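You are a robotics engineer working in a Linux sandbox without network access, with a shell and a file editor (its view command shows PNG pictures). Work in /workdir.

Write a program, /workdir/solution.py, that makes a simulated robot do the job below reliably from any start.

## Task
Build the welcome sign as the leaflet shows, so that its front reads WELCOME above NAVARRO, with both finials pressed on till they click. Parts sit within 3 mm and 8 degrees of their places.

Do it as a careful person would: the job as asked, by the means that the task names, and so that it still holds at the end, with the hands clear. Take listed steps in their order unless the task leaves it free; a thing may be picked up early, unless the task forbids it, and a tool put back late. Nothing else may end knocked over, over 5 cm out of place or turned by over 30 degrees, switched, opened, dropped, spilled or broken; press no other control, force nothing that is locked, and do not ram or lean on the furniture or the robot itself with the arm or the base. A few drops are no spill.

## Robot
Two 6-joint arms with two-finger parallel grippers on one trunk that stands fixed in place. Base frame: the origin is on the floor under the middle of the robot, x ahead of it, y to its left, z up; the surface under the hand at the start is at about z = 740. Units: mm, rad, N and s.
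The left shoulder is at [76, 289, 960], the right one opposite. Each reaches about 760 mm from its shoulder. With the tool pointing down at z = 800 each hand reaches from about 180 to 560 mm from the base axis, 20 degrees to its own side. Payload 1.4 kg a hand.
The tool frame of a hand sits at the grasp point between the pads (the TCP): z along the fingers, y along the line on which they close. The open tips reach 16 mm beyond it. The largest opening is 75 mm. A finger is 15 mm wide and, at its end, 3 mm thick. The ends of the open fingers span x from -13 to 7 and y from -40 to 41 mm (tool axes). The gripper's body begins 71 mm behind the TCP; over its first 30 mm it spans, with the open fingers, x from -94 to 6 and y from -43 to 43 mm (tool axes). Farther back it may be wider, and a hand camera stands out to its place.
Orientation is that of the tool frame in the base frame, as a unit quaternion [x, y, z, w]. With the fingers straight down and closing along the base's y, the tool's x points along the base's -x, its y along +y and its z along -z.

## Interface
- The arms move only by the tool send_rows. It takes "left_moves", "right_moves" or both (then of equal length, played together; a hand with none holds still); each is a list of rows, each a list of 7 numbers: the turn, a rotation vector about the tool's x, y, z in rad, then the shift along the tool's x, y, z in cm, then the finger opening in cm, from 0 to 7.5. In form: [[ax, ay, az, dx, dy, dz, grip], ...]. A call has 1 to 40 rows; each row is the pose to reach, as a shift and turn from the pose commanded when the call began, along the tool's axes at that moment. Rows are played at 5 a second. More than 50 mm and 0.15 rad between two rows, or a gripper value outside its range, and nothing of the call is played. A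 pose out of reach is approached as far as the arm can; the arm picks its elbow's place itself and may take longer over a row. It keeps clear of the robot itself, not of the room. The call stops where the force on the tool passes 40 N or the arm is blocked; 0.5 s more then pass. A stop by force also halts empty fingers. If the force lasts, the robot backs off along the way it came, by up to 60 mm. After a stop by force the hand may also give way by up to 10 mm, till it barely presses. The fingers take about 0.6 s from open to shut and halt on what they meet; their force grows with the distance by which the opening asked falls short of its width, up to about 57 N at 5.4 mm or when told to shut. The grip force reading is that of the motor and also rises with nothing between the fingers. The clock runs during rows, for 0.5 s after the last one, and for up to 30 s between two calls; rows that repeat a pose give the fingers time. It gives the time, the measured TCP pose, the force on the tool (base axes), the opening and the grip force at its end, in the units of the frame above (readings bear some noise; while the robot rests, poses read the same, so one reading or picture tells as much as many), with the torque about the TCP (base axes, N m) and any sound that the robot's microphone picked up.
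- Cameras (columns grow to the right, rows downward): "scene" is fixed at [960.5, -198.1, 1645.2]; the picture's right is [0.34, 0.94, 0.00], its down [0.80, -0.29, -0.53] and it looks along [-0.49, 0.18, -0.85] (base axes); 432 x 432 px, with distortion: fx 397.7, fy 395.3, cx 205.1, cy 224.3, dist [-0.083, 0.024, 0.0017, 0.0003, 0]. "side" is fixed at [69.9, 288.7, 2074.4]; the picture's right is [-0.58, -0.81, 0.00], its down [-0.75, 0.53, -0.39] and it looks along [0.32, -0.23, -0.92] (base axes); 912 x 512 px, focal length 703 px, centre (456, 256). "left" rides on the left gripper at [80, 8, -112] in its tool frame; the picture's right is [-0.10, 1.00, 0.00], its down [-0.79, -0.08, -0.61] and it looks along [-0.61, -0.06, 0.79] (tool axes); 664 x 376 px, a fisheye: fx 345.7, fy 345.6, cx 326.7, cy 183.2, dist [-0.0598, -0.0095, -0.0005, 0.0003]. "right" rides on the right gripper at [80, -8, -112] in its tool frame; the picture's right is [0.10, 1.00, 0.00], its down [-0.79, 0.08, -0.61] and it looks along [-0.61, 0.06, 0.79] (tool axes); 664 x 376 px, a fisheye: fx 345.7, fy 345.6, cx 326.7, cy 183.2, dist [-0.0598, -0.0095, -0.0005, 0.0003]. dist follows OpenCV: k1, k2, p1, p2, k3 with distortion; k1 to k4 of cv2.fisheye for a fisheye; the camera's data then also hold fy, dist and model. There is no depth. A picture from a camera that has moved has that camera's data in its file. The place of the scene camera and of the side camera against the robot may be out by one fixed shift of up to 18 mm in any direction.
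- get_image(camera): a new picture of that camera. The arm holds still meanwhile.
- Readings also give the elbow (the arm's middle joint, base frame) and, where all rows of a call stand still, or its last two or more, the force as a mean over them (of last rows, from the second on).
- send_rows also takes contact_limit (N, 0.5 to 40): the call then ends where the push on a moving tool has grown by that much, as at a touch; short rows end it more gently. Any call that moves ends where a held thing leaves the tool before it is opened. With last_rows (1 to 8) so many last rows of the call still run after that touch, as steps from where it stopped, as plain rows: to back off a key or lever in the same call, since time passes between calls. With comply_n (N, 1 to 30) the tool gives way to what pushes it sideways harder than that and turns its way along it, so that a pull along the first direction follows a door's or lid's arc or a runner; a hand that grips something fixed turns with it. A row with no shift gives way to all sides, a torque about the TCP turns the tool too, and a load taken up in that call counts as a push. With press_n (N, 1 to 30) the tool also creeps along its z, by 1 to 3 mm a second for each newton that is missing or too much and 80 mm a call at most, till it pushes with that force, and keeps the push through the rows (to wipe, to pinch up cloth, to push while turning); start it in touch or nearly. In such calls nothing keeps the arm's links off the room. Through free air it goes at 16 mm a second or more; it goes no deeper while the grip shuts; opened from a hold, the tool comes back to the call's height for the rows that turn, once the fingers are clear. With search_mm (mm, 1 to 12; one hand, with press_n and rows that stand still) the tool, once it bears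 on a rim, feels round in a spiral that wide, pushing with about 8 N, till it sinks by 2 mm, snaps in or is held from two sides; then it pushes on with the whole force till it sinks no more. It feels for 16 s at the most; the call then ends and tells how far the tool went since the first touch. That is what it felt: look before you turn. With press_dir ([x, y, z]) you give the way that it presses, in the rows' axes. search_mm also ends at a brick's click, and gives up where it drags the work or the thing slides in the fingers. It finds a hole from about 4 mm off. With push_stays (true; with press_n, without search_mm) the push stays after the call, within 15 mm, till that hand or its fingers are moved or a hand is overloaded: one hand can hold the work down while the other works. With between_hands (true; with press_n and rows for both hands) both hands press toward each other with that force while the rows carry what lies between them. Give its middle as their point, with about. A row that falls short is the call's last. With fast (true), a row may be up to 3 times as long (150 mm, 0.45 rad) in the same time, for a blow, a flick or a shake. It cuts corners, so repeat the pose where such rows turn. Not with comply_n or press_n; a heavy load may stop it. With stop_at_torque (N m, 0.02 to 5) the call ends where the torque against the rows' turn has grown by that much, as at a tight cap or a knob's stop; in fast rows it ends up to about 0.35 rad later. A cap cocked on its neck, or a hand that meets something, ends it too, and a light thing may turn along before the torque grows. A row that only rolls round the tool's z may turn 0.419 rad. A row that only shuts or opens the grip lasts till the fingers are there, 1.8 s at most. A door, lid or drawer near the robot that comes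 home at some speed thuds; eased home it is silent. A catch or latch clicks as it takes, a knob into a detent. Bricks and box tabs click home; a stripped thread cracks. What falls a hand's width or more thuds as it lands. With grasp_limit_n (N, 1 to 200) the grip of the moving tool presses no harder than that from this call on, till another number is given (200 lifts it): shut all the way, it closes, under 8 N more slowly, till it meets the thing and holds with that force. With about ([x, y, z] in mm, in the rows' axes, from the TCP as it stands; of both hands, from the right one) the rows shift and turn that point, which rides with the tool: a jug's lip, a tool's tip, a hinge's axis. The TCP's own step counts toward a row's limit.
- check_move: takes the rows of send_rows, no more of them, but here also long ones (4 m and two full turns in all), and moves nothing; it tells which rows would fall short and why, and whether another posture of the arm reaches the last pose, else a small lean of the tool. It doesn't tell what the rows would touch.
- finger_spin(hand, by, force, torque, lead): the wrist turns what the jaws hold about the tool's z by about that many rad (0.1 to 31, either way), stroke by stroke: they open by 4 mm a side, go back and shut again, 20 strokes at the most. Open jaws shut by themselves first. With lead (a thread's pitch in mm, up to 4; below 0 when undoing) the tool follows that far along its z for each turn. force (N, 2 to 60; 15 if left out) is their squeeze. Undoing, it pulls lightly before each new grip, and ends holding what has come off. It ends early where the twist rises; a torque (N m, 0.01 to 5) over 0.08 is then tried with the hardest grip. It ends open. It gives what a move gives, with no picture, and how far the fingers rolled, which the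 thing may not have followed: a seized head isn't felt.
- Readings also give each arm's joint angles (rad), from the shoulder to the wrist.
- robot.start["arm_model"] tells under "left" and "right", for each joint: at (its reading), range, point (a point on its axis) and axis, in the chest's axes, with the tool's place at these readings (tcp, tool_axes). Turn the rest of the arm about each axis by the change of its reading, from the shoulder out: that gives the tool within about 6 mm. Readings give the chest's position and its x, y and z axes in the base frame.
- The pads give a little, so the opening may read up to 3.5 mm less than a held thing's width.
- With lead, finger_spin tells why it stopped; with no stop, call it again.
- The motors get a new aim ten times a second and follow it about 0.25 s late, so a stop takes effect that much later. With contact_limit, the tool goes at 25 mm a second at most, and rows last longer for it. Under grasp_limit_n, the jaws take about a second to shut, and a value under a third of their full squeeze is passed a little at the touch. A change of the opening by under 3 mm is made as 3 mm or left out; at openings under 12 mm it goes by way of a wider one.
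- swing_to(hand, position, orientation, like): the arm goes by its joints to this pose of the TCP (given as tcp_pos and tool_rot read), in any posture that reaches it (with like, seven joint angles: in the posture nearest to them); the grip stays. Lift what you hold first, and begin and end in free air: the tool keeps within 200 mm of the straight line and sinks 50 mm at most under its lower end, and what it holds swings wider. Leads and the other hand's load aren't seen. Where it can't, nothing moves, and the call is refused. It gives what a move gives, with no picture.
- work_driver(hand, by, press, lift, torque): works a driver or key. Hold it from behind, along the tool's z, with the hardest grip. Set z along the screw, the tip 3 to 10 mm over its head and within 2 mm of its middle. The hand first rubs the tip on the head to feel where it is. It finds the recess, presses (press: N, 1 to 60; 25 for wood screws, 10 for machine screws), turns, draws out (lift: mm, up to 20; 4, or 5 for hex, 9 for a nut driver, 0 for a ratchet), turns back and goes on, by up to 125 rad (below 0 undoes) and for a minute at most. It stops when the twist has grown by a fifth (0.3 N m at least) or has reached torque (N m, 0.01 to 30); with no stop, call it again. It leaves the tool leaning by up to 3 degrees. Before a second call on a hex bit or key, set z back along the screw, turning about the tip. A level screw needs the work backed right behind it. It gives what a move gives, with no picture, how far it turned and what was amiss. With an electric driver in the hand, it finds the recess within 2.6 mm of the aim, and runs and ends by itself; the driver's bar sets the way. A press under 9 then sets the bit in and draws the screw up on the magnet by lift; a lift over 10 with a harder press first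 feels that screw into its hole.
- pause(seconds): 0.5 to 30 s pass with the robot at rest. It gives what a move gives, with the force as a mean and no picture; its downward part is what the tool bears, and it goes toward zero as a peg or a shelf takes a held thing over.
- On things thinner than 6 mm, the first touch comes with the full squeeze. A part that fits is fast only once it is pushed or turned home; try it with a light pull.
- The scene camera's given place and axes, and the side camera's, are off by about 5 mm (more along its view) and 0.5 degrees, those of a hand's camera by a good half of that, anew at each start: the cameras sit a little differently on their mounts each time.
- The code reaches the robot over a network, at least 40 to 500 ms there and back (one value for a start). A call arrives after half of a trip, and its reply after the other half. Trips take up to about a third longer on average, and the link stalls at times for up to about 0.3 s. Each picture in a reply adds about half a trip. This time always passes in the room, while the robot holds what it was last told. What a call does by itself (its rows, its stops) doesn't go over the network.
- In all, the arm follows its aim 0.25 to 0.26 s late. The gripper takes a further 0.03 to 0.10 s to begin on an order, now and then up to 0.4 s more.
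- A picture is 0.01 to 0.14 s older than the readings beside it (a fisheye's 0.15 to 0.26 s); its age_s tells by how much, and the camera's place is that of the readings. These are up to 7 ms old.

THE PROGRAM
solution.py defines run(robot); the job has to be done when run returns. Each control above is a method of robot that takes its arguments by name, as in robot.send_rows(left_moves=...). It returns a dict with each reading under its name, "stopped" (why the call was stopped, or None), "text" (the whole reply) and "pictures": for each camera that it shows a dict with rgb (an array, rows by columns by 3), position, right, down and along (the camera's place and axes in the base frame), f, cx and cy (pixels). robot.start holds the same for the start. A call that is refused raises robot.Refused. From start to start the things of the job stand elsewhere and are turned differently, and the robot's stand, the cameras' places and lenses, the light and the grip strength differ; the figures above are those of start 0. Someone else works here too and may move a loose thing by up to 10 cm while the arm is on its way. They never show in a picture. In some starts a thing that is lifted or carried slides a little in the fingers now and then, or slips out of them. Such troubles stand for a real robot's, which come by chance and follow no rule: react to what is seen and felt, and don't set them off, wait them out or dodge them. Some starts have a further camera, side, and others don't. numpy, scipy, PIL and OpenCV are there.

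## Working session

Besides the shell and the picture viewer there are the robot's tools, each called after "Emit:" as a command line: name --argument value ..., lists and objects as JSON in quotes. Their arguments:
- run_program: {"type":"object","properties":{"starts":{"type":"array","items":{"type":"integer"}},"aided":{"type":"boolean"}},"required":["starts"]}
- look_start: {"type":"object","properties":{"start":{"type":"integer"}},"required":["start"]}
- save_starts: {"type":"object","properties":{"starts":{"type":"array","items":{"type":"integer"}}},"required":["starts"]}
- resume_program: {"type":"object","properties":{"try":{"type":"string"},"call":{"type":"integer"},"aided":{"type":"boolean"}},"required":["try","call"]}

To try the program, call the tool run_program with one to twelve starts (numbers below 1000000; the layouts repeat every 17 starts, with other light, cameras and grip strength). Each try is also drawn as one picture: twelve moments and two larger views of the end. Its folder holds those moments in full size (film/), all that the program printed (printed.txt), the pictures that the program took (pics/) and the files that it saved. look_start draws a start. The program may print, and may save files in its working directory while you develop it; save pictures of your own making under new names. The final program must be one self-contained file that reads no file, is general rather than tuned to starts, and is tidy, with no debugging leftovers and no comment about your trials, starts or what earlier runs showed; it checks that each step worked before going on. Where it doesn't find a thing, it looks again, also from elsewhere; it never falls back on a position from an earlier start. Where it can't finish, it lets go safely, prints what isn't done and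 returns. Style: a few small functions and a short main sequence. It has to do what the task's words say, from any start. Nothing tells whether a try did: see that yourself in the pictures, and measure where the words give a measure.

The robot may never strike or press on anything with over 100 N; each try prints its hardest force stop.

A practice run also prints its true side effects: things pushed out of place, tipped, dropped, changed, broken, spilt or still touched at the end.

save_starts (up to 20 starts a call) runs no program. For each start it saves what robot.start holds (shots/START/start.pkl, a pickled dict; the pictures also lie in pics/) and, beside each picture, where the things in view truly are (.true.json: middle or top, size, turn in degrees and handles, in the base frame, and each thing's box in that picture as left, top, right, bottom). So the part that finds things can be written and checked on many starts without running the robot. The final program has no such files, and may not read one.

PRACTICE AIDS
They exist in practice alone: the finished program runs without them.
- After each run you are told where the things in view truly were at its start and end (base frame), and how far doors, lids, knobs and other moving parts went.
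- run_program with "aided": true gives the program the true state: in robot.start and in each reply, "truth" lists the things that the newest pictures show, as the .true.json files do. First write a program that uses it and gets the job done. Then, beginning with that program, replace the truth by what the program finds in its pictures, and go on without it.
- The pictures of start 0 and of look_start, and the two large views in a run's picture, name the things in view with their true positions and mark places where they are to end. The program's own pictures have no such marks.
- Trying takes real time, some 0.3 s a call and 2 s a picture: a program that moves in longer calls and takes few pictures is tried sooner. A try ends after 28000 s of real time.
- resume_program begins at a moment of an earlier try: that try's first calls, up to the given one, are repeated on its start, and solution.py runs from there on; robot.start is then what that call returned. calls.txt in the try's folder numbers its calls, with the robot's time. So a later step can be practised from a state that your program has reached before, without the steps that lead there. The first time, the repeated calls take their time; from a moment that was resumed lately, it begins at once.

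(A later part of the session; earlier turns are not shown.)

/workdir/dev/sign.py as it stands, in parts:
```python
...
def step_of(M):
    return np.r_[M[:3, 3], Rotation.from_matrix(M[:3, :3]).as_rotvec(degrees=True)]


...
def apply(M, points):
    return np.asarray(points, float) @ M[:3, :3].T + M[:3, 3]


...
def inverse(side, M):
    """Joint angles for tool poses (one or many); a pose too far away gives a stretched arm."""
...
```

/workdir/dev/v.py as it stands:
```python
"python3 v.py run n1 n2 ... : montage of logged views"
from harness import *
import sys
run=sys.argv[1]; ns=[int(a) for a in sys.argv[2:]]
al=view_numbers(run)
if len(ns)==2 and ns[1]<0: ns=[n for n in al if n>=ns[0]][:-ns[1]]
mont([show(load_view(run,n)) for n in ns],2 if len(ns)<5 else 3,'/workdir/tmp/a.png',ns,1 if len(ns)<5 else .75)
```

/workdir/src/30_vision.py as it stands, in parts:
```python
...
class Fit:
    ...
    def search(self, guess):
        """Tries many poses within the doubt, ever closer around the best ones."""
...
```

```bash
cd /workdir; head -75 runs/018_start4/log.txt | cut -c1-150; cd dev; python3 v.py 018_start4 220 -18
```

```text
[213 0s] == advance 12
[213 0s] take post right [316.3 198.8 740. ]/-26.6/0.8 lean 25.22 to [ 453.7 -169.5  750.6]/-92.4/0.3 True
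[216 425s]    settled [-0.15  0.22  1.87] [-0.05 -0.05  0.03 -0.18  0.2  -0.01]
[217 425s]    sight post [ 0.28  5.27  5.91  1.05 -0.29  1.1 ] 0.75 0.87 127
[218 429s]    at grip [ 2.28 -0.15  1.68 -0.17  0.34  0.01]
[219 431s]    gripped 23.20 [ 2.45 -0.24  1.59 -0.17  0.34  0.01]
[221 432s]    sight post [-0.1  -2.68  0.82 -1.2   0.24 -0.03] 0.88 0.86 91
[223 438s]    sight base [ 1.61  1.45 -2.66 -0.18 -0.28 -0.18] 0.96 0.97 96
[223 438s]    sight post [ 0.12 -0.15 -0.04 -0.24 -0.1  -0.04] 0.86 0.86 93
[223 438s]    miss [-4.29  1.09 13.7   0.11  0.13  0.08]
[224 442s]    settled [ 0.89 -0.02  0.13] [ 0.04 -0.21  0.04 -0.15 -0.1   0.14]
[225 442s]    sight base [-0.94 -1.09 -2.67 -0.21 -0.33  0.18] 0.97 0.97 88
[225 442s]    sight post [-0.01  0.97  0.19  0.8  -0.   -0.08] 0.91 0.91 88
[225 442s]    miss [ 1.52  0.42  0.36  0.77 -0.01 -0.5 ]
[226 450s]    seated? [ 0.53 -1.53 -0.27 -0.16 -0.05  0.1 ]
[230 456s]    sight base [ 0.89  0.53 -2.44 -0.12 -0.35  0.04] 1.00 1.00 75
[230 456s]    sight post [ 0.32  1.34 -0.27  1.11 -0.27  0.41] 0.84 0.84 102
[230 456s]    sits post [ 0.32  1.34 -0.27  1.11 -0.27  0.41]
[230 456s] == advance 11
[230 456s] take post left [587.5 341.2 749.5]/-86.8/0.5 lean 20.36 to [466.9 128.6 747.6]/-92.4/0.4 True
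[233 466s]    settled [0.07 0.38 0.28] [-0.21  0.03 -0.36  0.17  0.24 -0.13]
[234 466s]    sight post [-1.5   1.45 -1.35  0.17  0.2   0.41] 0.92 0.93 118
[235 470s]    at grip [ 1.    0.51  1.46  0.13 -0.25  0.2 ]
[236 472s]    gripped 23.20 [ 1.26  0.45  0.26 -0.1   0.08  0.24]
[238 473s]    sight post [-0.26 -1.3  -0.31 -1.39  0.46 -0.02] 0.83 0.83 108
[240 477s]    sight base [-3.42 -0.66 -1.   -0.1   0.05 -0.17] 0.92 0.90 84
[240 477s]    sight post [ 0.1  -0.25 -0.18 -0.26 -0.06 -0.02] 0.92 0.92 88
[240 477s]    miss [ 2.79  2.64 10.33 -0.49 -0.62 -0.09]
[241 481s]    settled [-0.5   1.35 -0.67] [-0.11  0.27 -0.87  0.55  0.04 -0.14]
[242 481s]    sight base [ 0.32 -1.52 -0.45  0.1  -0.05 -0.1 ] 0.83 0.82 83
[242 481s]    sight post [ 0.02  0.55 -0.    0.11 -0.02  0.05] 0.88 0.88 80
[242 481s]    miss [ 0.84  1.91 -0.32 -0.34  0.05  0.05]
[243 489s]    seated? [-0.44  0.09 -1.53  0.07  0.29 -0.17]
[247 496s]    sight base [-0.41  0.55  0.18  0.01 -0.01  0.12] 1.00 0.95 48
[247 496s]    sight post [-0.28  0.96 -0.96  0.61  0.25 -0.2 ] 0.85 0.89 109
[247 496s]    sits post [-0.28  0.96 -0.96  0.61  0.25 -0.2 ]
[247 496s] == advance 10
[247 496s] take rail left [297.4 -16.7 761.3]/-94.2/0.6 lean 30.01 to [459.3 -17.6 854.2]/-92.5/0.0 True
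[248] send_rows stopped=None {'left hand out of reach, approached as far as the arm can': "row 12 (row 12: the arm would meet the robot's body; short 
[249] send_rows stopped=None {'left hand out of reach, approached as far as the arm can': "row 1 (row 1: the arm would meet the robot's body; short by
[249 500s]    settled [ -1.4    2.81 -15.35] [-0.04  0.07 -0.35  0.02  0.05 -0.  ]
[250] send_rows stopped=None {'left hand out of reach, approached as far as the arm can': "row 1 (row 1: the arm would meet the robot's body; short by
[250 500s]    settled [ -1.29   2.82 -15.35] [-0.04  1.39  0.74 -2.11  0.13 -0.11]
[251] send_rows stopped=None {'left hand out of reach, approached as far as the arm can': "row 1 (row 1: the arm would meet the robot's body; short by
[251 501s]    settled [ -1.29   2.82 -15.35] [-0.03  2.5   1.82 -2.5   0.21 -0.21]
[252 501s]    sight rail [ 4.8   3.1   2.89 -0.26 -0.79  0.53] 0.96 0.94 411
[253] send_rows stopped=None {'left hand out of reach, approached as far as the arm can': "row 1 (row 1: the arm would meet the robot's body; short by
[253 502s]    at grip [12.41 -2.1  39.58  0.06  0.42 -0.84]
[254] send_rows stopped=None {'left hand out of reach, approached as far as the arm can': "row 1 (row 1: the arm would meet the robot's body; short by
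[254 504s]    gripped 0.00 [12.38 -2.12 38.93  0.06  0.77 -0.83]
[254 504s] TROUBLE the fingers closed to 0 mm on the rail
[255] send_rows stopped=None {'left hand out of reach, approached as far as the arm can': "row 1 (row 1: the arm would meet the robot's body; short by
[256] send_rows stopped=None {'left hand out of reach, approached as far as the arm can': "row 1 (row 1: the arm would meet the robot's body; short by
[256 505s] == advance 10
[256 505s] take rail left [300.1 -21.7 764.1]/-93.7/0.3 lean 29.74 to [459.3 -17.6 854.2]/-92.5/0.0 True
[257] send_rows stopped=None {'left hand out of reach, approached as far as the arm can': "row 2 (row 2: the arm would meet the robot's body; short by
[258] send_rows stopped=None {'left hand out of reach, approached as far as the arm can': "row 1 (row 1: the arm would meet the robot's body; short by
[258 507s]    settled [  6.19 -10.09  -9.59] [-0.02  2.5   2.5  -2.5   0.28 -0.32]
[259] send_rows stopped=None {'left hand out of reach, approached as far as the arm can': "row 1 (row 1: the arm would meet the robot's body; short by
[259 508s]    settled [  6.19 -10.09  -9.59] [ 0.22  2.5   2.41 -2.5  -0.25 -0.34]
[260] send_rows stopped=None {'left hand out of reach, approached as far as the arm can': "row 1 (row 1: the arm would meet the robot's body; short by
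[260 509s]    settled [  6.17 -10.2   -9.6 ] [ 0.46  2.5   2.32 -2.5  -0.78 -0.37]
[261 509s]    sight rail [-0.49  0.57 -0.04 -0.21  0.01  0.05] 0.94 0.94 411
[262] send_rows stopped=None {'left hand out of reach, approached as far as the arm can': "row 1 (row 1: the arm would meet the robot's body; short by
[262 510s]    at grip [  5.05 -10.53  39.86   1.67  -0.55  -1.2 ]
[263] send_rows stopped=None {'left hand out of reach, approached as far as the arm can': "row 1 (row 1: the arm would meet the robot's body; short by
[263 511s]    gripped 0.00 [  2.7  -10.15  38.5    2.02  -0.81  -1.17]
[263 511s] TROUBLE the fingers closed to 0 mm on the rail
[264] send_rows stopped=None {'left hand out of reach, approached as far as the arm can': "row 1 (row 1: the arm would meet the robot's body; short by
[265] send_rows stopped=None {'left hand out of reach, approached as far as the arm can': "row 1 (row 1: the arm would meet the robot's body; short by
[265 513s] == advance 10
[265 513s] take rail left [300.7 -21.3 764.1]/-93.6/0.5 lean 29.52 to [459.3 -17.6 854.2]/-92.5/0.0 True
[266] send_rows stopped=None {'left hand out of reach, approached as far as the arm can': "row 3 (row 3: the arm would meet the robot's body; short by
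[267] send_rows stopped=None {'left hand out of reach, approached as far as the arm can': "row 1 (row 1: the arm would meet the robot's body; short by
[267 515s]    settled [  7.36 -11.78  -5.24] [ 0.64  2.5   2.18 -2.5  -1.18 -0.45]
```

View /workdir/tmp/a.png

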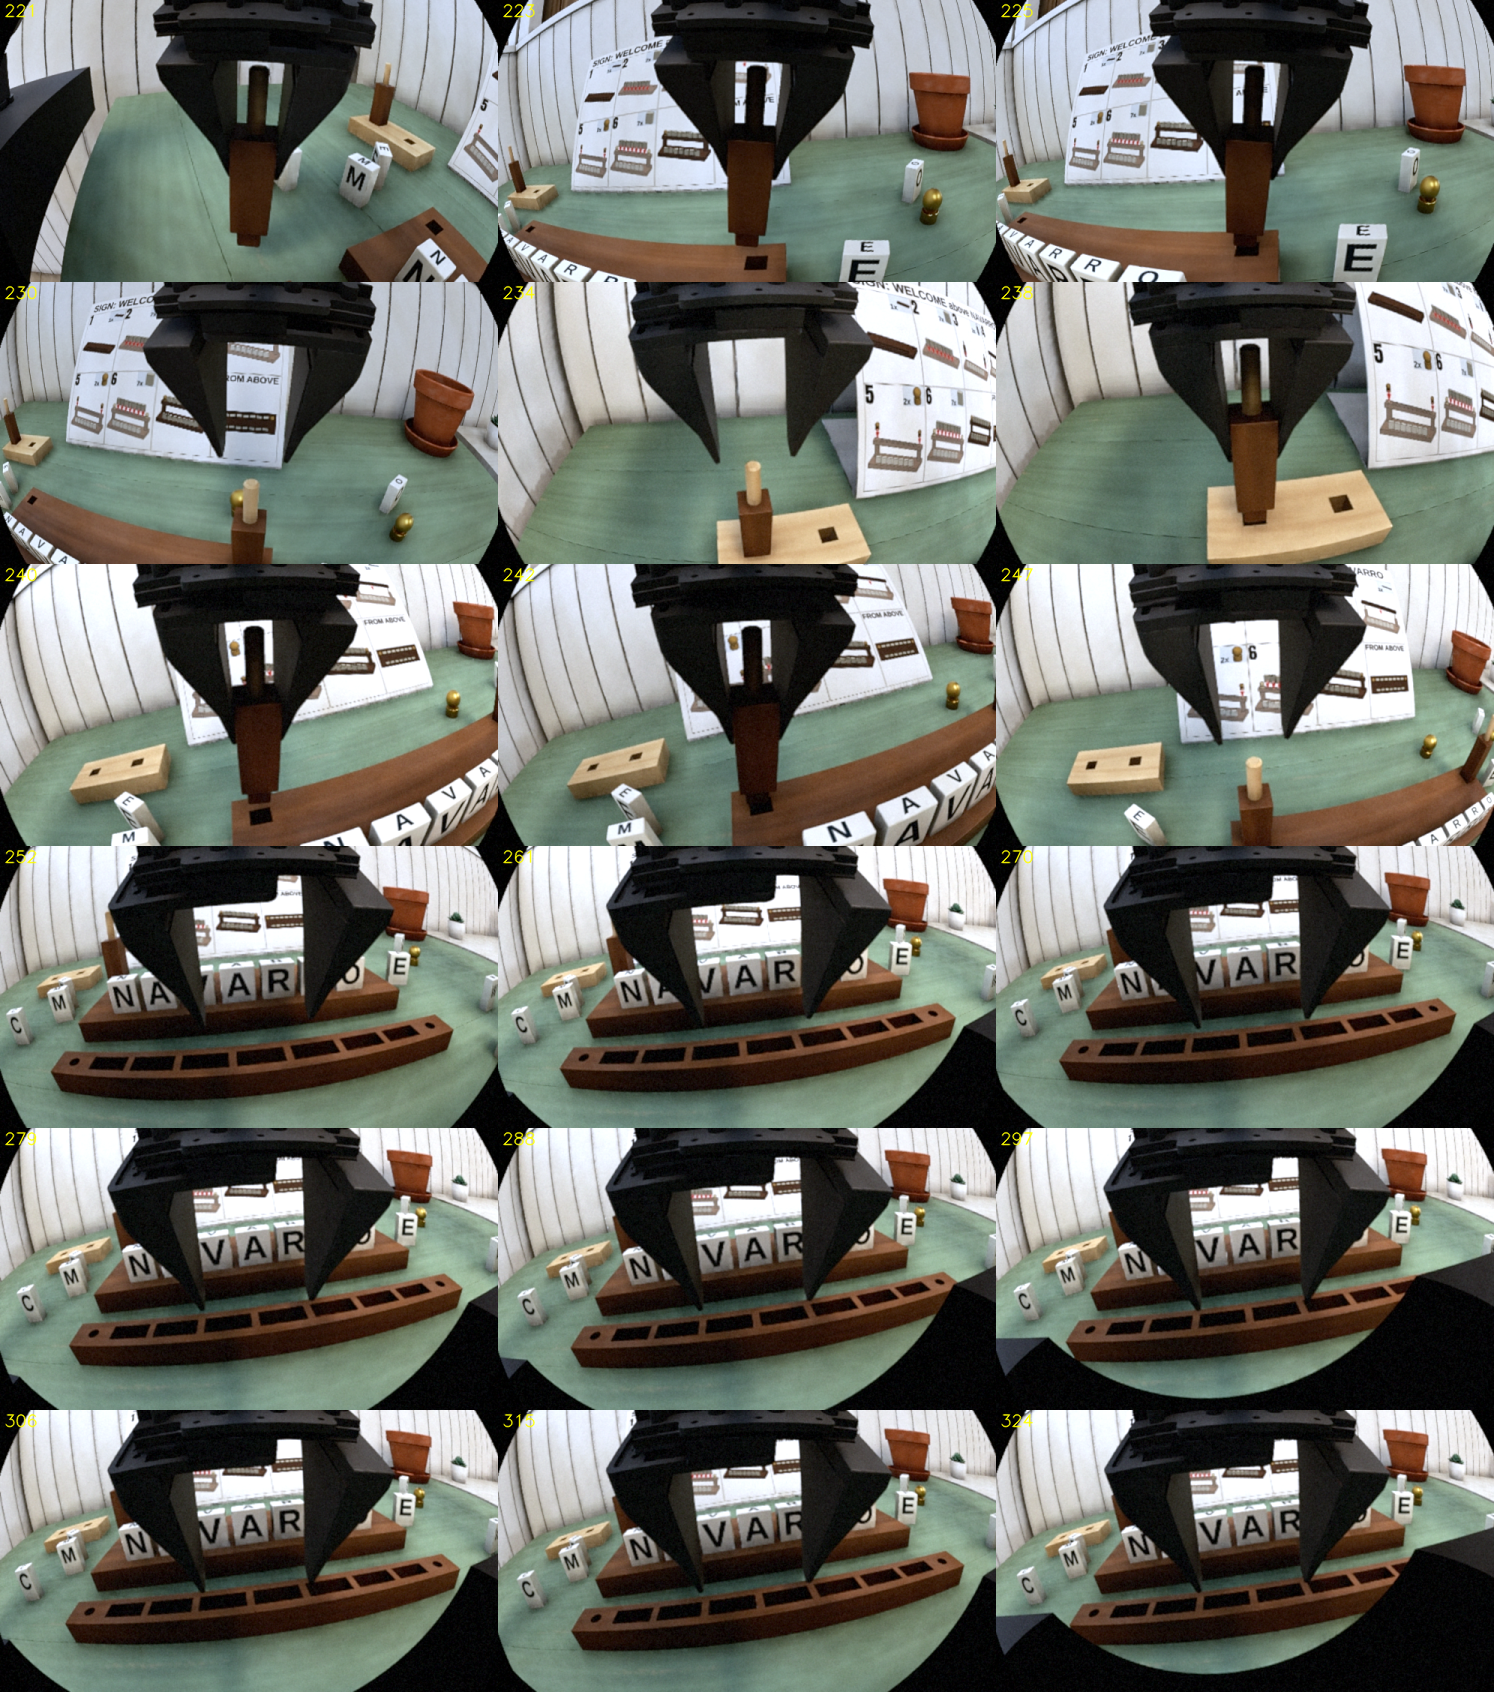

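```bash
cd /workdir; cat > solution.py <<'E'
import sys; sys.path.insert(0,'/workdir/dev')
from harness import *
import re
def run(robot):
    arm=Arm(robot,'left',1); out=[]
    def rows(P):
        S=[step_of(inv(arm.read)@M) for M in P]
        return [[*np.radians(s[3:]).tolist(),*(s[:3]/10).tolist(),7.5] for s in S]
    first=True
    for lean in (10,25,40):
      for z in (765,810,860,930):
        for y in (-100,0,100,200,300,420):
          for yaw in ((0,) if z>765 else (0,-35)):
            xs=np.arange(400,139,-10)
            P=[aim((x,y,z),yaw,lean) for x in xs]
            r=robot.check_move(left_moves=rows(P))
            if first: print(r['text'][:700]); first=False
            out.append((lean,z,y,yaw,r['text']))
    pickle.dump(out,open('probe.pkl','wb'))
E
```

```text
(no output)
```

Emit:
run_program --starts '[4]'

```text
start 4: the program ran to its end; ended at 8 s after 90 calls; force stops 0; side effects: none; picture: runs/019_start4/film.png
truly, at the start (base frame, mm): sign base middle [425.0, -18.0, 753.0], turned -93.0 degrees; sign post middle [585.0, 338.0, 808.0], turned -86.0 degrees; sign post middle [590.0, 268.0, 808.0], turned -86.0 degrees; letter rail middle [297.0, -21.0, 751.0], turned -94.0 degrees; letter block middle [304.0, -343.0, 763.0], turned -89.0 degrees; letter block middle [485.0, 238.0, 763.0], turned -127.0 degrees; letter block middle [225.0, -257.0, 763.0], turned -74.0 degrees; letter block middle [380.0, 276.0, 763.0], turned -86.0 degrees; letter block middle [557.0, -255.0, 763.0], turned -88.0 degrees; letter block middle [440.0, 224.0, 763.0], turned -78.0 degrees; letter block middle [430.0, -245.0, 763.0], turned -109.0 degrees; letter block middle [426.0, 348.0, 763.0], turned -118.0 degrees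; letter block middle [479.0, -278.0, 763.0], turned -80.0 degrees; letter block middle [271.0, 289.0, 763.0], turned -83.0 degrees; letter block middle [554.0, 184.0, 763.0], turned -67.0 degrees; letter block middle [445.0, -329.0, 763.0], turned -94.0 degrees
truly, at the end (base frame, mm): sign base middle [425.0, -18.0, 753.0], turned -93.0 degrees; sign post middle [585.0, 338.0, 808.0], turned -86.0 degrees; sign post middle [590.0, 268.0, 808.0], turned -86.0 degrees; letter rail middle [297.0, -21.0, 751.0], turned -94.0 degrees; letter block middle [304.0, -343.0, 763.0], turned -89.0 degrees; letter block middle [485.0, 238.0, 763.0], turned -127.0 degrees; letter block middle [225.0, -257.0, 763.0], turned -74.0 degrees; letter block middle [380.0, 276.0, 763.0], turned -86.0 degrees; letter block middle [557.0, -255.0, 763.0], turned -88.0 degrees; letter block middle [440.0, 224.0, 763.0], turned -78.0 degrees; letter block middle [430.0, -245.0, 763.0], turned -109.0 degrees; letter block middle [426.0, 348.0, 763.0], turned -118.0 degrees; letter block middle [479.0, -278.0, 763.0], turned -80.0 degrees; letter block middle [271.0, 289.0, 763.0], turned -83.0 degrees; letter block middle [554.0, 184.0, 763.0], turned -67.0 degrees; letter block middle [445.0, -329.0, 763.0], turned -94.0 degrees
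left hand would fall short: row 14, 15, 16, 17, 18, 19, 20, 21, 22, 23, 24, 25, 26, 27 (row 14: the arm would meet the robot's body; short by 7.0 mm and 0.0 rad; no clear posture reaches the last pose from here)
```

```bash
cd /workdir/dev; cat > t23.py <<'E'
from harness import *
import re
out=pickle.load(open('/workdir/runs/019_start4/probe.pkl','rb'))
for lean,z,y,yaw,t in out:
    m=re.search(r'\(row (\d+): ([^;]*); short by ([\d.]+)',t)
    if not m: print(lean,z,y,yaw,'ok'); continue
    x=400-10*(int(m[1])-1)+float(m[3]); M=aim((x,y,z),yaw,lean)
    cam=apply(M,[80,8,-112]); wr=apply(M,[-44,0,-166]); 
    print(lean,z,y,yaw,round(x),m[2][:30],'cam',cam.round(),'wrist',wr.round(),inverse(1,M).round())
E
python3 t23.py
```

```text
10 765 -100 0 277 the arm would meet the robot's cam [179. -92. 861.] wrist [ 292. -100.  936.] [-60.  52.  77.  45.   9. -60.]
10 765 -100 -35 255 the arm would meet the robot's cam [179. -37. 861.] wrist [ 267. -108.  936.] [-63.  50.  81.  39.   5. -28.]
10 765 0 0 275 the arm would meet the robot's cam [177.   8. 861.] wrist [290.   0. 936.] [-53.  36. 107.  30.   8. -52.]
10 765 0 -35 255 the arm would meet the robot's cam [179.  63. 861.] wrist [267.  -8. 936.] [-56.  35. 111.  25.   4. -21.]
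10 765 100 0 275 the arm would meet the robot's cam [177. 108. 861.] wrist [290. 100. 936.] [-41.  24. 128.  20.   7. -41.]
10 765 100 -35 255 the arm would meet the robot's cam [179. 163. 861.] wrist [267.  92. 936.] [-45.  22. 132.  16.   2. -10.]
10 765 200 0 275 the arm would meet the robot's cam [177. 208. 861.] wrist [290. 200. 936.] [-24.  16. 142.  13.   4. -23.]
10 765 200 -35 255 the arm would meet the robot's cam [179. 263. 861.] wrist [267. 192. 936.] [-28.  13. 147.  11.  -1.   7.]
10 765 300 0 275 the arm would meet the robot's cam [177. 308. 861.] wrist [290. 300. 936.] [  0.  12. 148.  10.   0.   0.]
10 765 300 -35 255 the arm would meet the robot's cam [179. 363. 861.] wrist [267. 292. 936.] [ -2.   8. 152.  11.  -5.  32.]
10 765 420 0 275 the arm would meet the robot's cam [177. 428. 861.] wrist [290. 420. 936.] [ 28.  17. 140.  14.  -5.  27.]
10 765 420 -35 214 the arm would meet the robot's cam [138. 483. 861.] wrist [226. 412. 936.] [ 34.   8. 152.  16.  -9.  69.]
10 810 -100 0 180 the arm would meet the robot's cam [ 82. -92. 906.] wrist [ 195. -100.  981.] [-71.  40.  89.  48.   9. -71.]
10 810 0 0 180 the arm would meet the robot's cam [ 82.   8. 906.] wrist [195.   0. 981.] [-66.  22. 118.  36.   9. -66.]
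10 810 100 0 180 the arm would meet the robot's cam [ 82. 108. 906.] wrist [195. 100. 981.] [-56.   6. 140.  29.   8. -56.]
10 810 200 0 180 the arm would meet the robot's cam [ 82. 208. 906.] wrist [195. 200. 981.] [-37. -12. 156.  28.   6. -36.]
10 810 300 0 228 the arm would meet the robot's cam [130. 308. 906.] wrist [243. 300. 981.] [  0.  -9. 154.  25.   0.   0.]
10 810 420 0 180 the arm would meet the robot's cam [ 82. 428. 906.] wrist [195. 420. 981.] [ 42.  -8. 154.  27.  -7.  41.]
10 860 -100 0 413 the arm can't take that pose f cam [315. -92. 956.] wrist [ 428. -100. 1031.] [-47.  74.  14.  85.   7. -47.]
10 860 0 0 171 the arm would meet the robot's cam [ 73.   8. 956.] wrist [ 186.    0. 1031.] [-67.  16. 113.  47.   9. -67.]
10 860 100 0 171 the arm would meet the robot's cam [ 73. 108. 956.] wrist [ 186.  100. 1031.] [-58.  -3. 135.  43.   8. -58.]
10 860 200 0 172 the arm would meet the robot's cam [ 74. 208. 956.] wrist [ 187.  200. 1031.] [-38. -22. 149.  45.   6. -38.]
10 860 300 0 250 the arm would meet the robot's cam [152. 308. 956.] wrist [ 265.  300. 1031.] [  0. -12. 142.  39.   0.   0.]
10 860 420 0 171 the arm would meet the robot's cam [ 73. 428. 956.] wrist [ 186.  420. 1031.] [ 44. -19. 147.  44.  -7.  43.]
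10 930 -100 0 448 joint 4 at its end (1 is at th cam [ 350.  -92. 1026.] wrist [ 463. -100. 1101.] [-45.  68.  14.  91.   7. -44.]
10 930 0 0 ok
10 930 100 0 ok
10 930 200 0 ok
10 930 300 0 215 the arm would meet the robot's cam [ 117.  308. 1026.] wrist [ 230.  300. 1101.] [  0. -26. 135.  61.   0.   0.]
10 930 420 0 ok
25 765 -100 0 309 the arm would meet the robot's cam [189. -92. 833.] wrist [ 279. -100.  934.] [-61.  49.  84.  34.  22. -59.]
25 765 -100 -35 283 the arm would meet the robot's cam [189. -25. 833.] wrist [258. -83. 934.] [-63.  43.  97.  17.  11. -25.]
25 765 0 0 309 the arm would meet the robot's cam [189.   8. 833.] wrist [279.   0. 934.] [-54.  34. 113.  18.  20. -51.]
25 765 0 -35 282 the arm would meet the robot's cam [188.  75. 833.] wrist [257.  17. 934.] [-55.  29. 123.   4.   8. -18.]
25 765 100 0 309 the arm would meet the robot's cam [189. 108. 833.] wrist [279. 100. 934.] [-42.  22. 134.   5.  17. -40.]
25 765 100 -35 283 the arm would meet the robot's cam [189. 175. 833.] wrist [258. 117. 934.] [-43.  17. 143.  -5.   3.  -7.]
25 765 200 0 309 the arm would meet the robot's cam [189. 208. 833.] wrist [279. 200. 934.] [-25.  13. 149.  -5.  10. -23.]
25 765 200 -35 283 the arm would meet the robot's cam [189. 275. 833.] wrist [258. 217. 934.] [-23.   9. 156.  -9.  -5.  11.]
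25 765 300 0 309 the arm would meet the robot's cam [189. 308. 833.] wrist [279. 300. 934.] [  0.   9. 155.  -9.   0.   0.]
25 765 300 -35 283 the arm would meet the robot's cam [189. 375. 833.] wrist [258. 317. 934.] [  5.   6. 158.  -3. -16.  37.]
25 765 420 0 309 the arm would meet the robot's cam [189. 428. 833.] wrist [279. 420. 934.] [ 29.  14. 147.  -4. -12.  26.]
25 765 420 -35 227 the arm would meet the robot's cam [133. 495. 833.] wrist [202. 437. 934.] [ 44.   8. 154.  13. -25.  78.]
25 810 -100 0 194 the arm would meet the robot's cam [ 74. -92. 878.] wrist [ 164. -100.  979.] [-75.  38.  94.  42.  24. -74.]
25 810 0 0 194 the arm would meet the robot's cam [ 74.   8. 878.] wrist [164.   0. 979.] [-71.  20. 123.  29.  24. -69.]
25 810 100 0 194 the arm would meet the robot's cam [ 74. 108. 878.] wrist [164. 100. 979.] [-63.   1. 146.  21.  22. -60.]
25 810 200 0 237 the arm would meet the robot's cam [117. 208. 878.] wrist [207. 200. 979.] [-34. -12. 158.  13.  14. -32.]
25 810 300 0 248 the arm would meet the robot's cam [128. 308. 878.] wrist [218. 300. 979.] [  0. -19. 163.  11.   0.   0.]
25 810 420 0 194 the arm would meet the robot's cam [ 74. 428. 878.] wrist [164. 420. 979.] [ 49. -17. 161.  19. -19.  46.]
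25 860 -100 0 171 the arm would meet the robot's cam [ 51. -92. 928.] wrist [ 141. -100. 1029.] [-79.  33.  90.  53.  24. -77.]
25 860 0 0 171 the arm would meet the robot's cam [ 51.   8. 928.] wrist [ 141.    0. 1029.] [-75.  13. 118.  42.  24. -73.]
25 860 100 0 170 the arm would meet the robot's cam [ 50. 108. 928.] wrist [ 140.  100. 1029.] [-68.  -9. 141.  38.  23. -66.]
25 860 200 0 172 the arm would meet the robot's cam [ 52. 208. 928.] wrist [ 142.  200. 1029.] [-51. -35. 156.  42.  19. -48.]
25 860 300 0 266 the arm would meet the robot's cam [146. 308. 928.] wrist [ 236.  300. 1029.] [  0. -23. 152.  26.   0.   0.]
25 860 420 0 170 the arm would meet the robot's cam [ 50. 428. 928.] wrist [ 140.  420. 1029.] [ 56. -30. 154.  41. -21.  54.]
25 930 -100 0 ok
25 930 0 0 ok
25 930 100 0 ok
25 930 200 0 ok
25 930 300 0 256 the arm would meet the robot's cam [136. 308. 998.] wrist [ 226.  300. 1099.] [  0. -31. 139.  47.   0.   0.]
25 930 420 0 ok
40 765 -100 0 321 the arm would meet the robot's cam [188. -92. 799.] wrist [ 248. -100.  920.] [-65.  47.  93.  20.  36. -58.]
40 765 -100 -35 292 the arm would meet the robot's cam [187. -17. 799.] wrist [232. -58. 920.] [-64.  38. 113.  -8.  18. -23.]
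40 765 0 0 322 the arm would meet the robot's cam [189.   8. 799.] wrist [249.   0. 920.] [-58.  33. 121.   2.  33. -51.]
40 765 0 -35 293 the arm would meet the robot's cam [188.  83. 799.] wrist [233.  42. 920.] [-56.  26. 137. -21.  13. -17.]
40 765 100 0 321 the arm would meet the robot's cam [188. 108. 799.] wrist [248. 100. 920.] [-47.  21. 144. -15.  28. -39.]
40 765 100 -35 292 the arm would meet the robot's cam [187. 183. 799.] wrist [232. 142. 920.] [-43.  17. 156. -32.   5.  -6.]
40 765 200 0 321 the arm would meet the robot's cam [188. 208. 799.] wrist [248. 200. 920.] [-28.  13. 160. -30.  18. -22.]
40 765 200 -35 293 the arm would meet the robot's cam [188. 283. 799.] wrist [233. 242. 920.] [-19.  10. 168. -36. -10.  13.]
40 765 300 0 321 the arm would meet the robot's cam [188. 308. 799.] wrist [248. 300. 920.] [  0.  11. 167. -37.   0.   0.]
40 765 300 -35 293 the arm would meet the robot's cam [188. 383. 799.] wrist [233. 342. 920.] [ 14.   7. 166. -22. -29.  41.]
40 765 420 0 321 the arm would meet the robot's cam [188. 428. 799.] wrist [248. 420. 920.] [ 33.  15. 157. -27. -20.  26.]
40 765 420 -35 237 the arm would meet the robot's cam [132. 503. 799.] wrist [177. 462. 920.] [ 54.  13. 153.  14. -40.  89.]
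40 810 -100 0 321 the arm would meet the robot's cam [188. -92. 844.] wrist [ 248. -100.  965.] [-65.  42.  91.  28.  36. -58.]
40 810 0 0 322 the arm would meet the robot's cam [189.   8. 844.] wrist [249.   0. 965.] [-58.  25. 119.  11.  33. -51.]
40 810 100 0 321 the arm would meet the robot's cam [188. 108. 844.] wrist [248. 100. 965.] [-47.  11. 141.  -2.  28. -39.]
40 810 200 0 321 the arm would meet the robot's cam [188. 208. 844.] wrist [248. 200. 965.] [-28.  -1. 157. -12.  18. -22.]
40 810 300 0 321 the arm would meet the robot's cam [188. 308. 844.] wrist [248. 300. 965.] [  0.  -7. 163. -16.   0.   0.]
40 810 420 0 321 the arm would meet the robot's cam [188. 428. 844.] wrist [248. 420. 965.] [ 33.   1. 155. -11. -20.  26.]
40 860 -100 0 172 the arm would meet the robot's cam [ 39. -92. 894.] wrist [  99. -100. 1015.] [-84.  32.  93.  50.  40. -83.]
40 860 0 0 171 the arm would meet the robot's cam [ 38.   8. 894.] wrist [  98.    0. 1015.] [-83.  13. 122.  40.  40. -81.]
40 860 100 0 171 the arm would meet the robot's cam [ 38. 108. 894.] wrist [  98.  100. 1015.] [-79.  -9. 145.  36.  39. -76.]
40 860 200 0 242 the arm would meet the robot's cam [109. 208. 894.] wrist [ 169.  200. 1015.] [-43. -32. 160.  20.  26. -35.]
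40 860 300 0 261 the arm would meet the robot's cam [128. 308. 894.] wrist [ 188.  300. 1015.] [  0. -42. 165.  17.   0.   0.]
40 860 420 0 171 the arm would meet the robot's cam [ 38. 428. 894.] wrist [  98.  420. 1015.] [ 72. -34. 159.  41. -38.  68.]
40 930 -100 0 ok
40 930 0 0 ok
40 930 100 0 ok
40 930 200 0 149 the arm would meet the robot's cam [ 16. 208. 964.] wrist [  76.  200. 1085.] [-81. -43. 145.  70.  39. -78.]
40 930 300 0 287 the arm would meet the robot's cam [154. 308. 964.] wrist [ 214.  300. 1085.] [  0. -39. 148.  31.   0.   0.]
40 930 420 0 ok
```

```bash
cd /workdir; python3 - <<'E'
import json,glob
for k in range(17):
    T={}
    for f in glob.glob(f'/workdir/shots/{k}/pics/*.true.json'):
        d=json.load(open(f))
        for t in (d if isinstance(d,list) else d.get('things',d)): T[(t['name'],tuple(t['centre']))]=t
    g=lambda n:[t for t in T.values() if t['name']==n]
    B=g('letter block')
    print(k,'base',g('sign base')[0]['centre'][:2],g('sign base')[0]['yaw'],'rail',g('letter rail')[0]['centre'][:2],g('letter rail')[0]['yaw'],'blocks x',min(b['centre'][0] for b in B),max(b['centre'][0] for b in B),'posts',[p['centre'][:2] for p in g('sign post')], {t['name'] for t in T.values()}-{'sign base','letter rail','letter block','sign post'})
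E
```

```text
0 base [576.0, 4.0] -97.0 rail [365.0, -38.0] -82.0 blocks x 320.0 603.0 posts [[619.0, 319.0], [602.0, 251.0]] set()
1 base [529.0, 46.0] -99.0 rail [382.0, 47.0] -90.0 blocks x 320.0 650.0 posts [[614.0, 416.0], [614.0, 346.0]] set()
2 base [505.0, 11.0] -94.0 rail [375.0, 4.0] -98.0 blocks x 324.0 616.0 posts [[674.0, 288.0], [703.0, 224.0]] set()
3 base [518.0, -51.0] -94.0 rail [337.0, -97.0] -102.0 blocks x 258.0 583.0 posts [[567.0, 251.0], [558.0, 182.0]] set()
4 base [425.0, -18.0] -93.0 rail [297.0, -21.0] -94.0 blocks x 225.0 557.0 posts [[585.0, 338.0], [590.0, 268.0]] set()
5 base [559.0, 114.0] -92.0 rail [418.0, 37.0] -74.0 blocks x 443.0 663.0 posts [[758.0, 407.0], [792.0, 346.0]] set()
6 base [534.0, 100.0] -80.0 rail [369.0, 12.0] -95.0 blocks x 301.0 606.0 posts [[706.0, 401.0], [735.0, 338.0]] set()
7 base [555.0, 49.0] -107.0 rail [382.0, 17.0] -88.0 blocks x 381.0 562.0 posts [[593.0, 404.0], [589.0, 334.0]] set()
8 base [602.0, 49.0] -80.0 rail [446.0, 10.0] -100.0 blocks x 406.0 615.0 posts [[642.0, 396.0], [638.0, 326.0]] set()
9 base [567.0, 38.0] -74.0 rail [367.0, 99.0] -85.0 blocks x 358.0 561.0 posts [[617.0, 367.0], [608.0, 298.0]] set()
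10 base [525.0, 108.0] -99.0 rail [391.0, -3.0] -92.0 blocks x 324.0 618.0 posts [[614.0, 427.0], [606.0, 357.0]] set()
11 base [474.0, -74.0] -89.0 rail [331.0, -89.0] -100.0 blocks x 294.0 581.0 posts [[690.0, 257.0], [676.0, 188.0]] set()
12 base [573.0, -14.0] -74.0 rail [378.0, -53.0] -101.0 blocks x 355.0 644.0 posts [[623.0, 353.0], [606.0, 285.0]] set()
13 base [493.0, 96.0] -90.0 rail [394.0, 7.0] -90.0 blocks x 329.0 646.0 posts [[647.0, 456.0], [627.0, 388.0]] set()
14 base [615.0, 53.0] -79.0 rail [427.0, -16.0] -77.0 blocks x 376.0 612.0 posts [[643.0, 364.0], [645.0, 294.0]] set()
15 base [524.0, -51.0] -70.0 rail [315.0, -64.0] -79.0 blocks x 289.0 517.0 posts [[629.0, 274.0], [622.0, 205.0]] set()
16 base [575.0, -18.0] -85.0 rail [399.0, -40.0] -107.0 blocks x 375.0 621.0 posts [[642.0, 349.0], [659.0, 281.0]] set()
```

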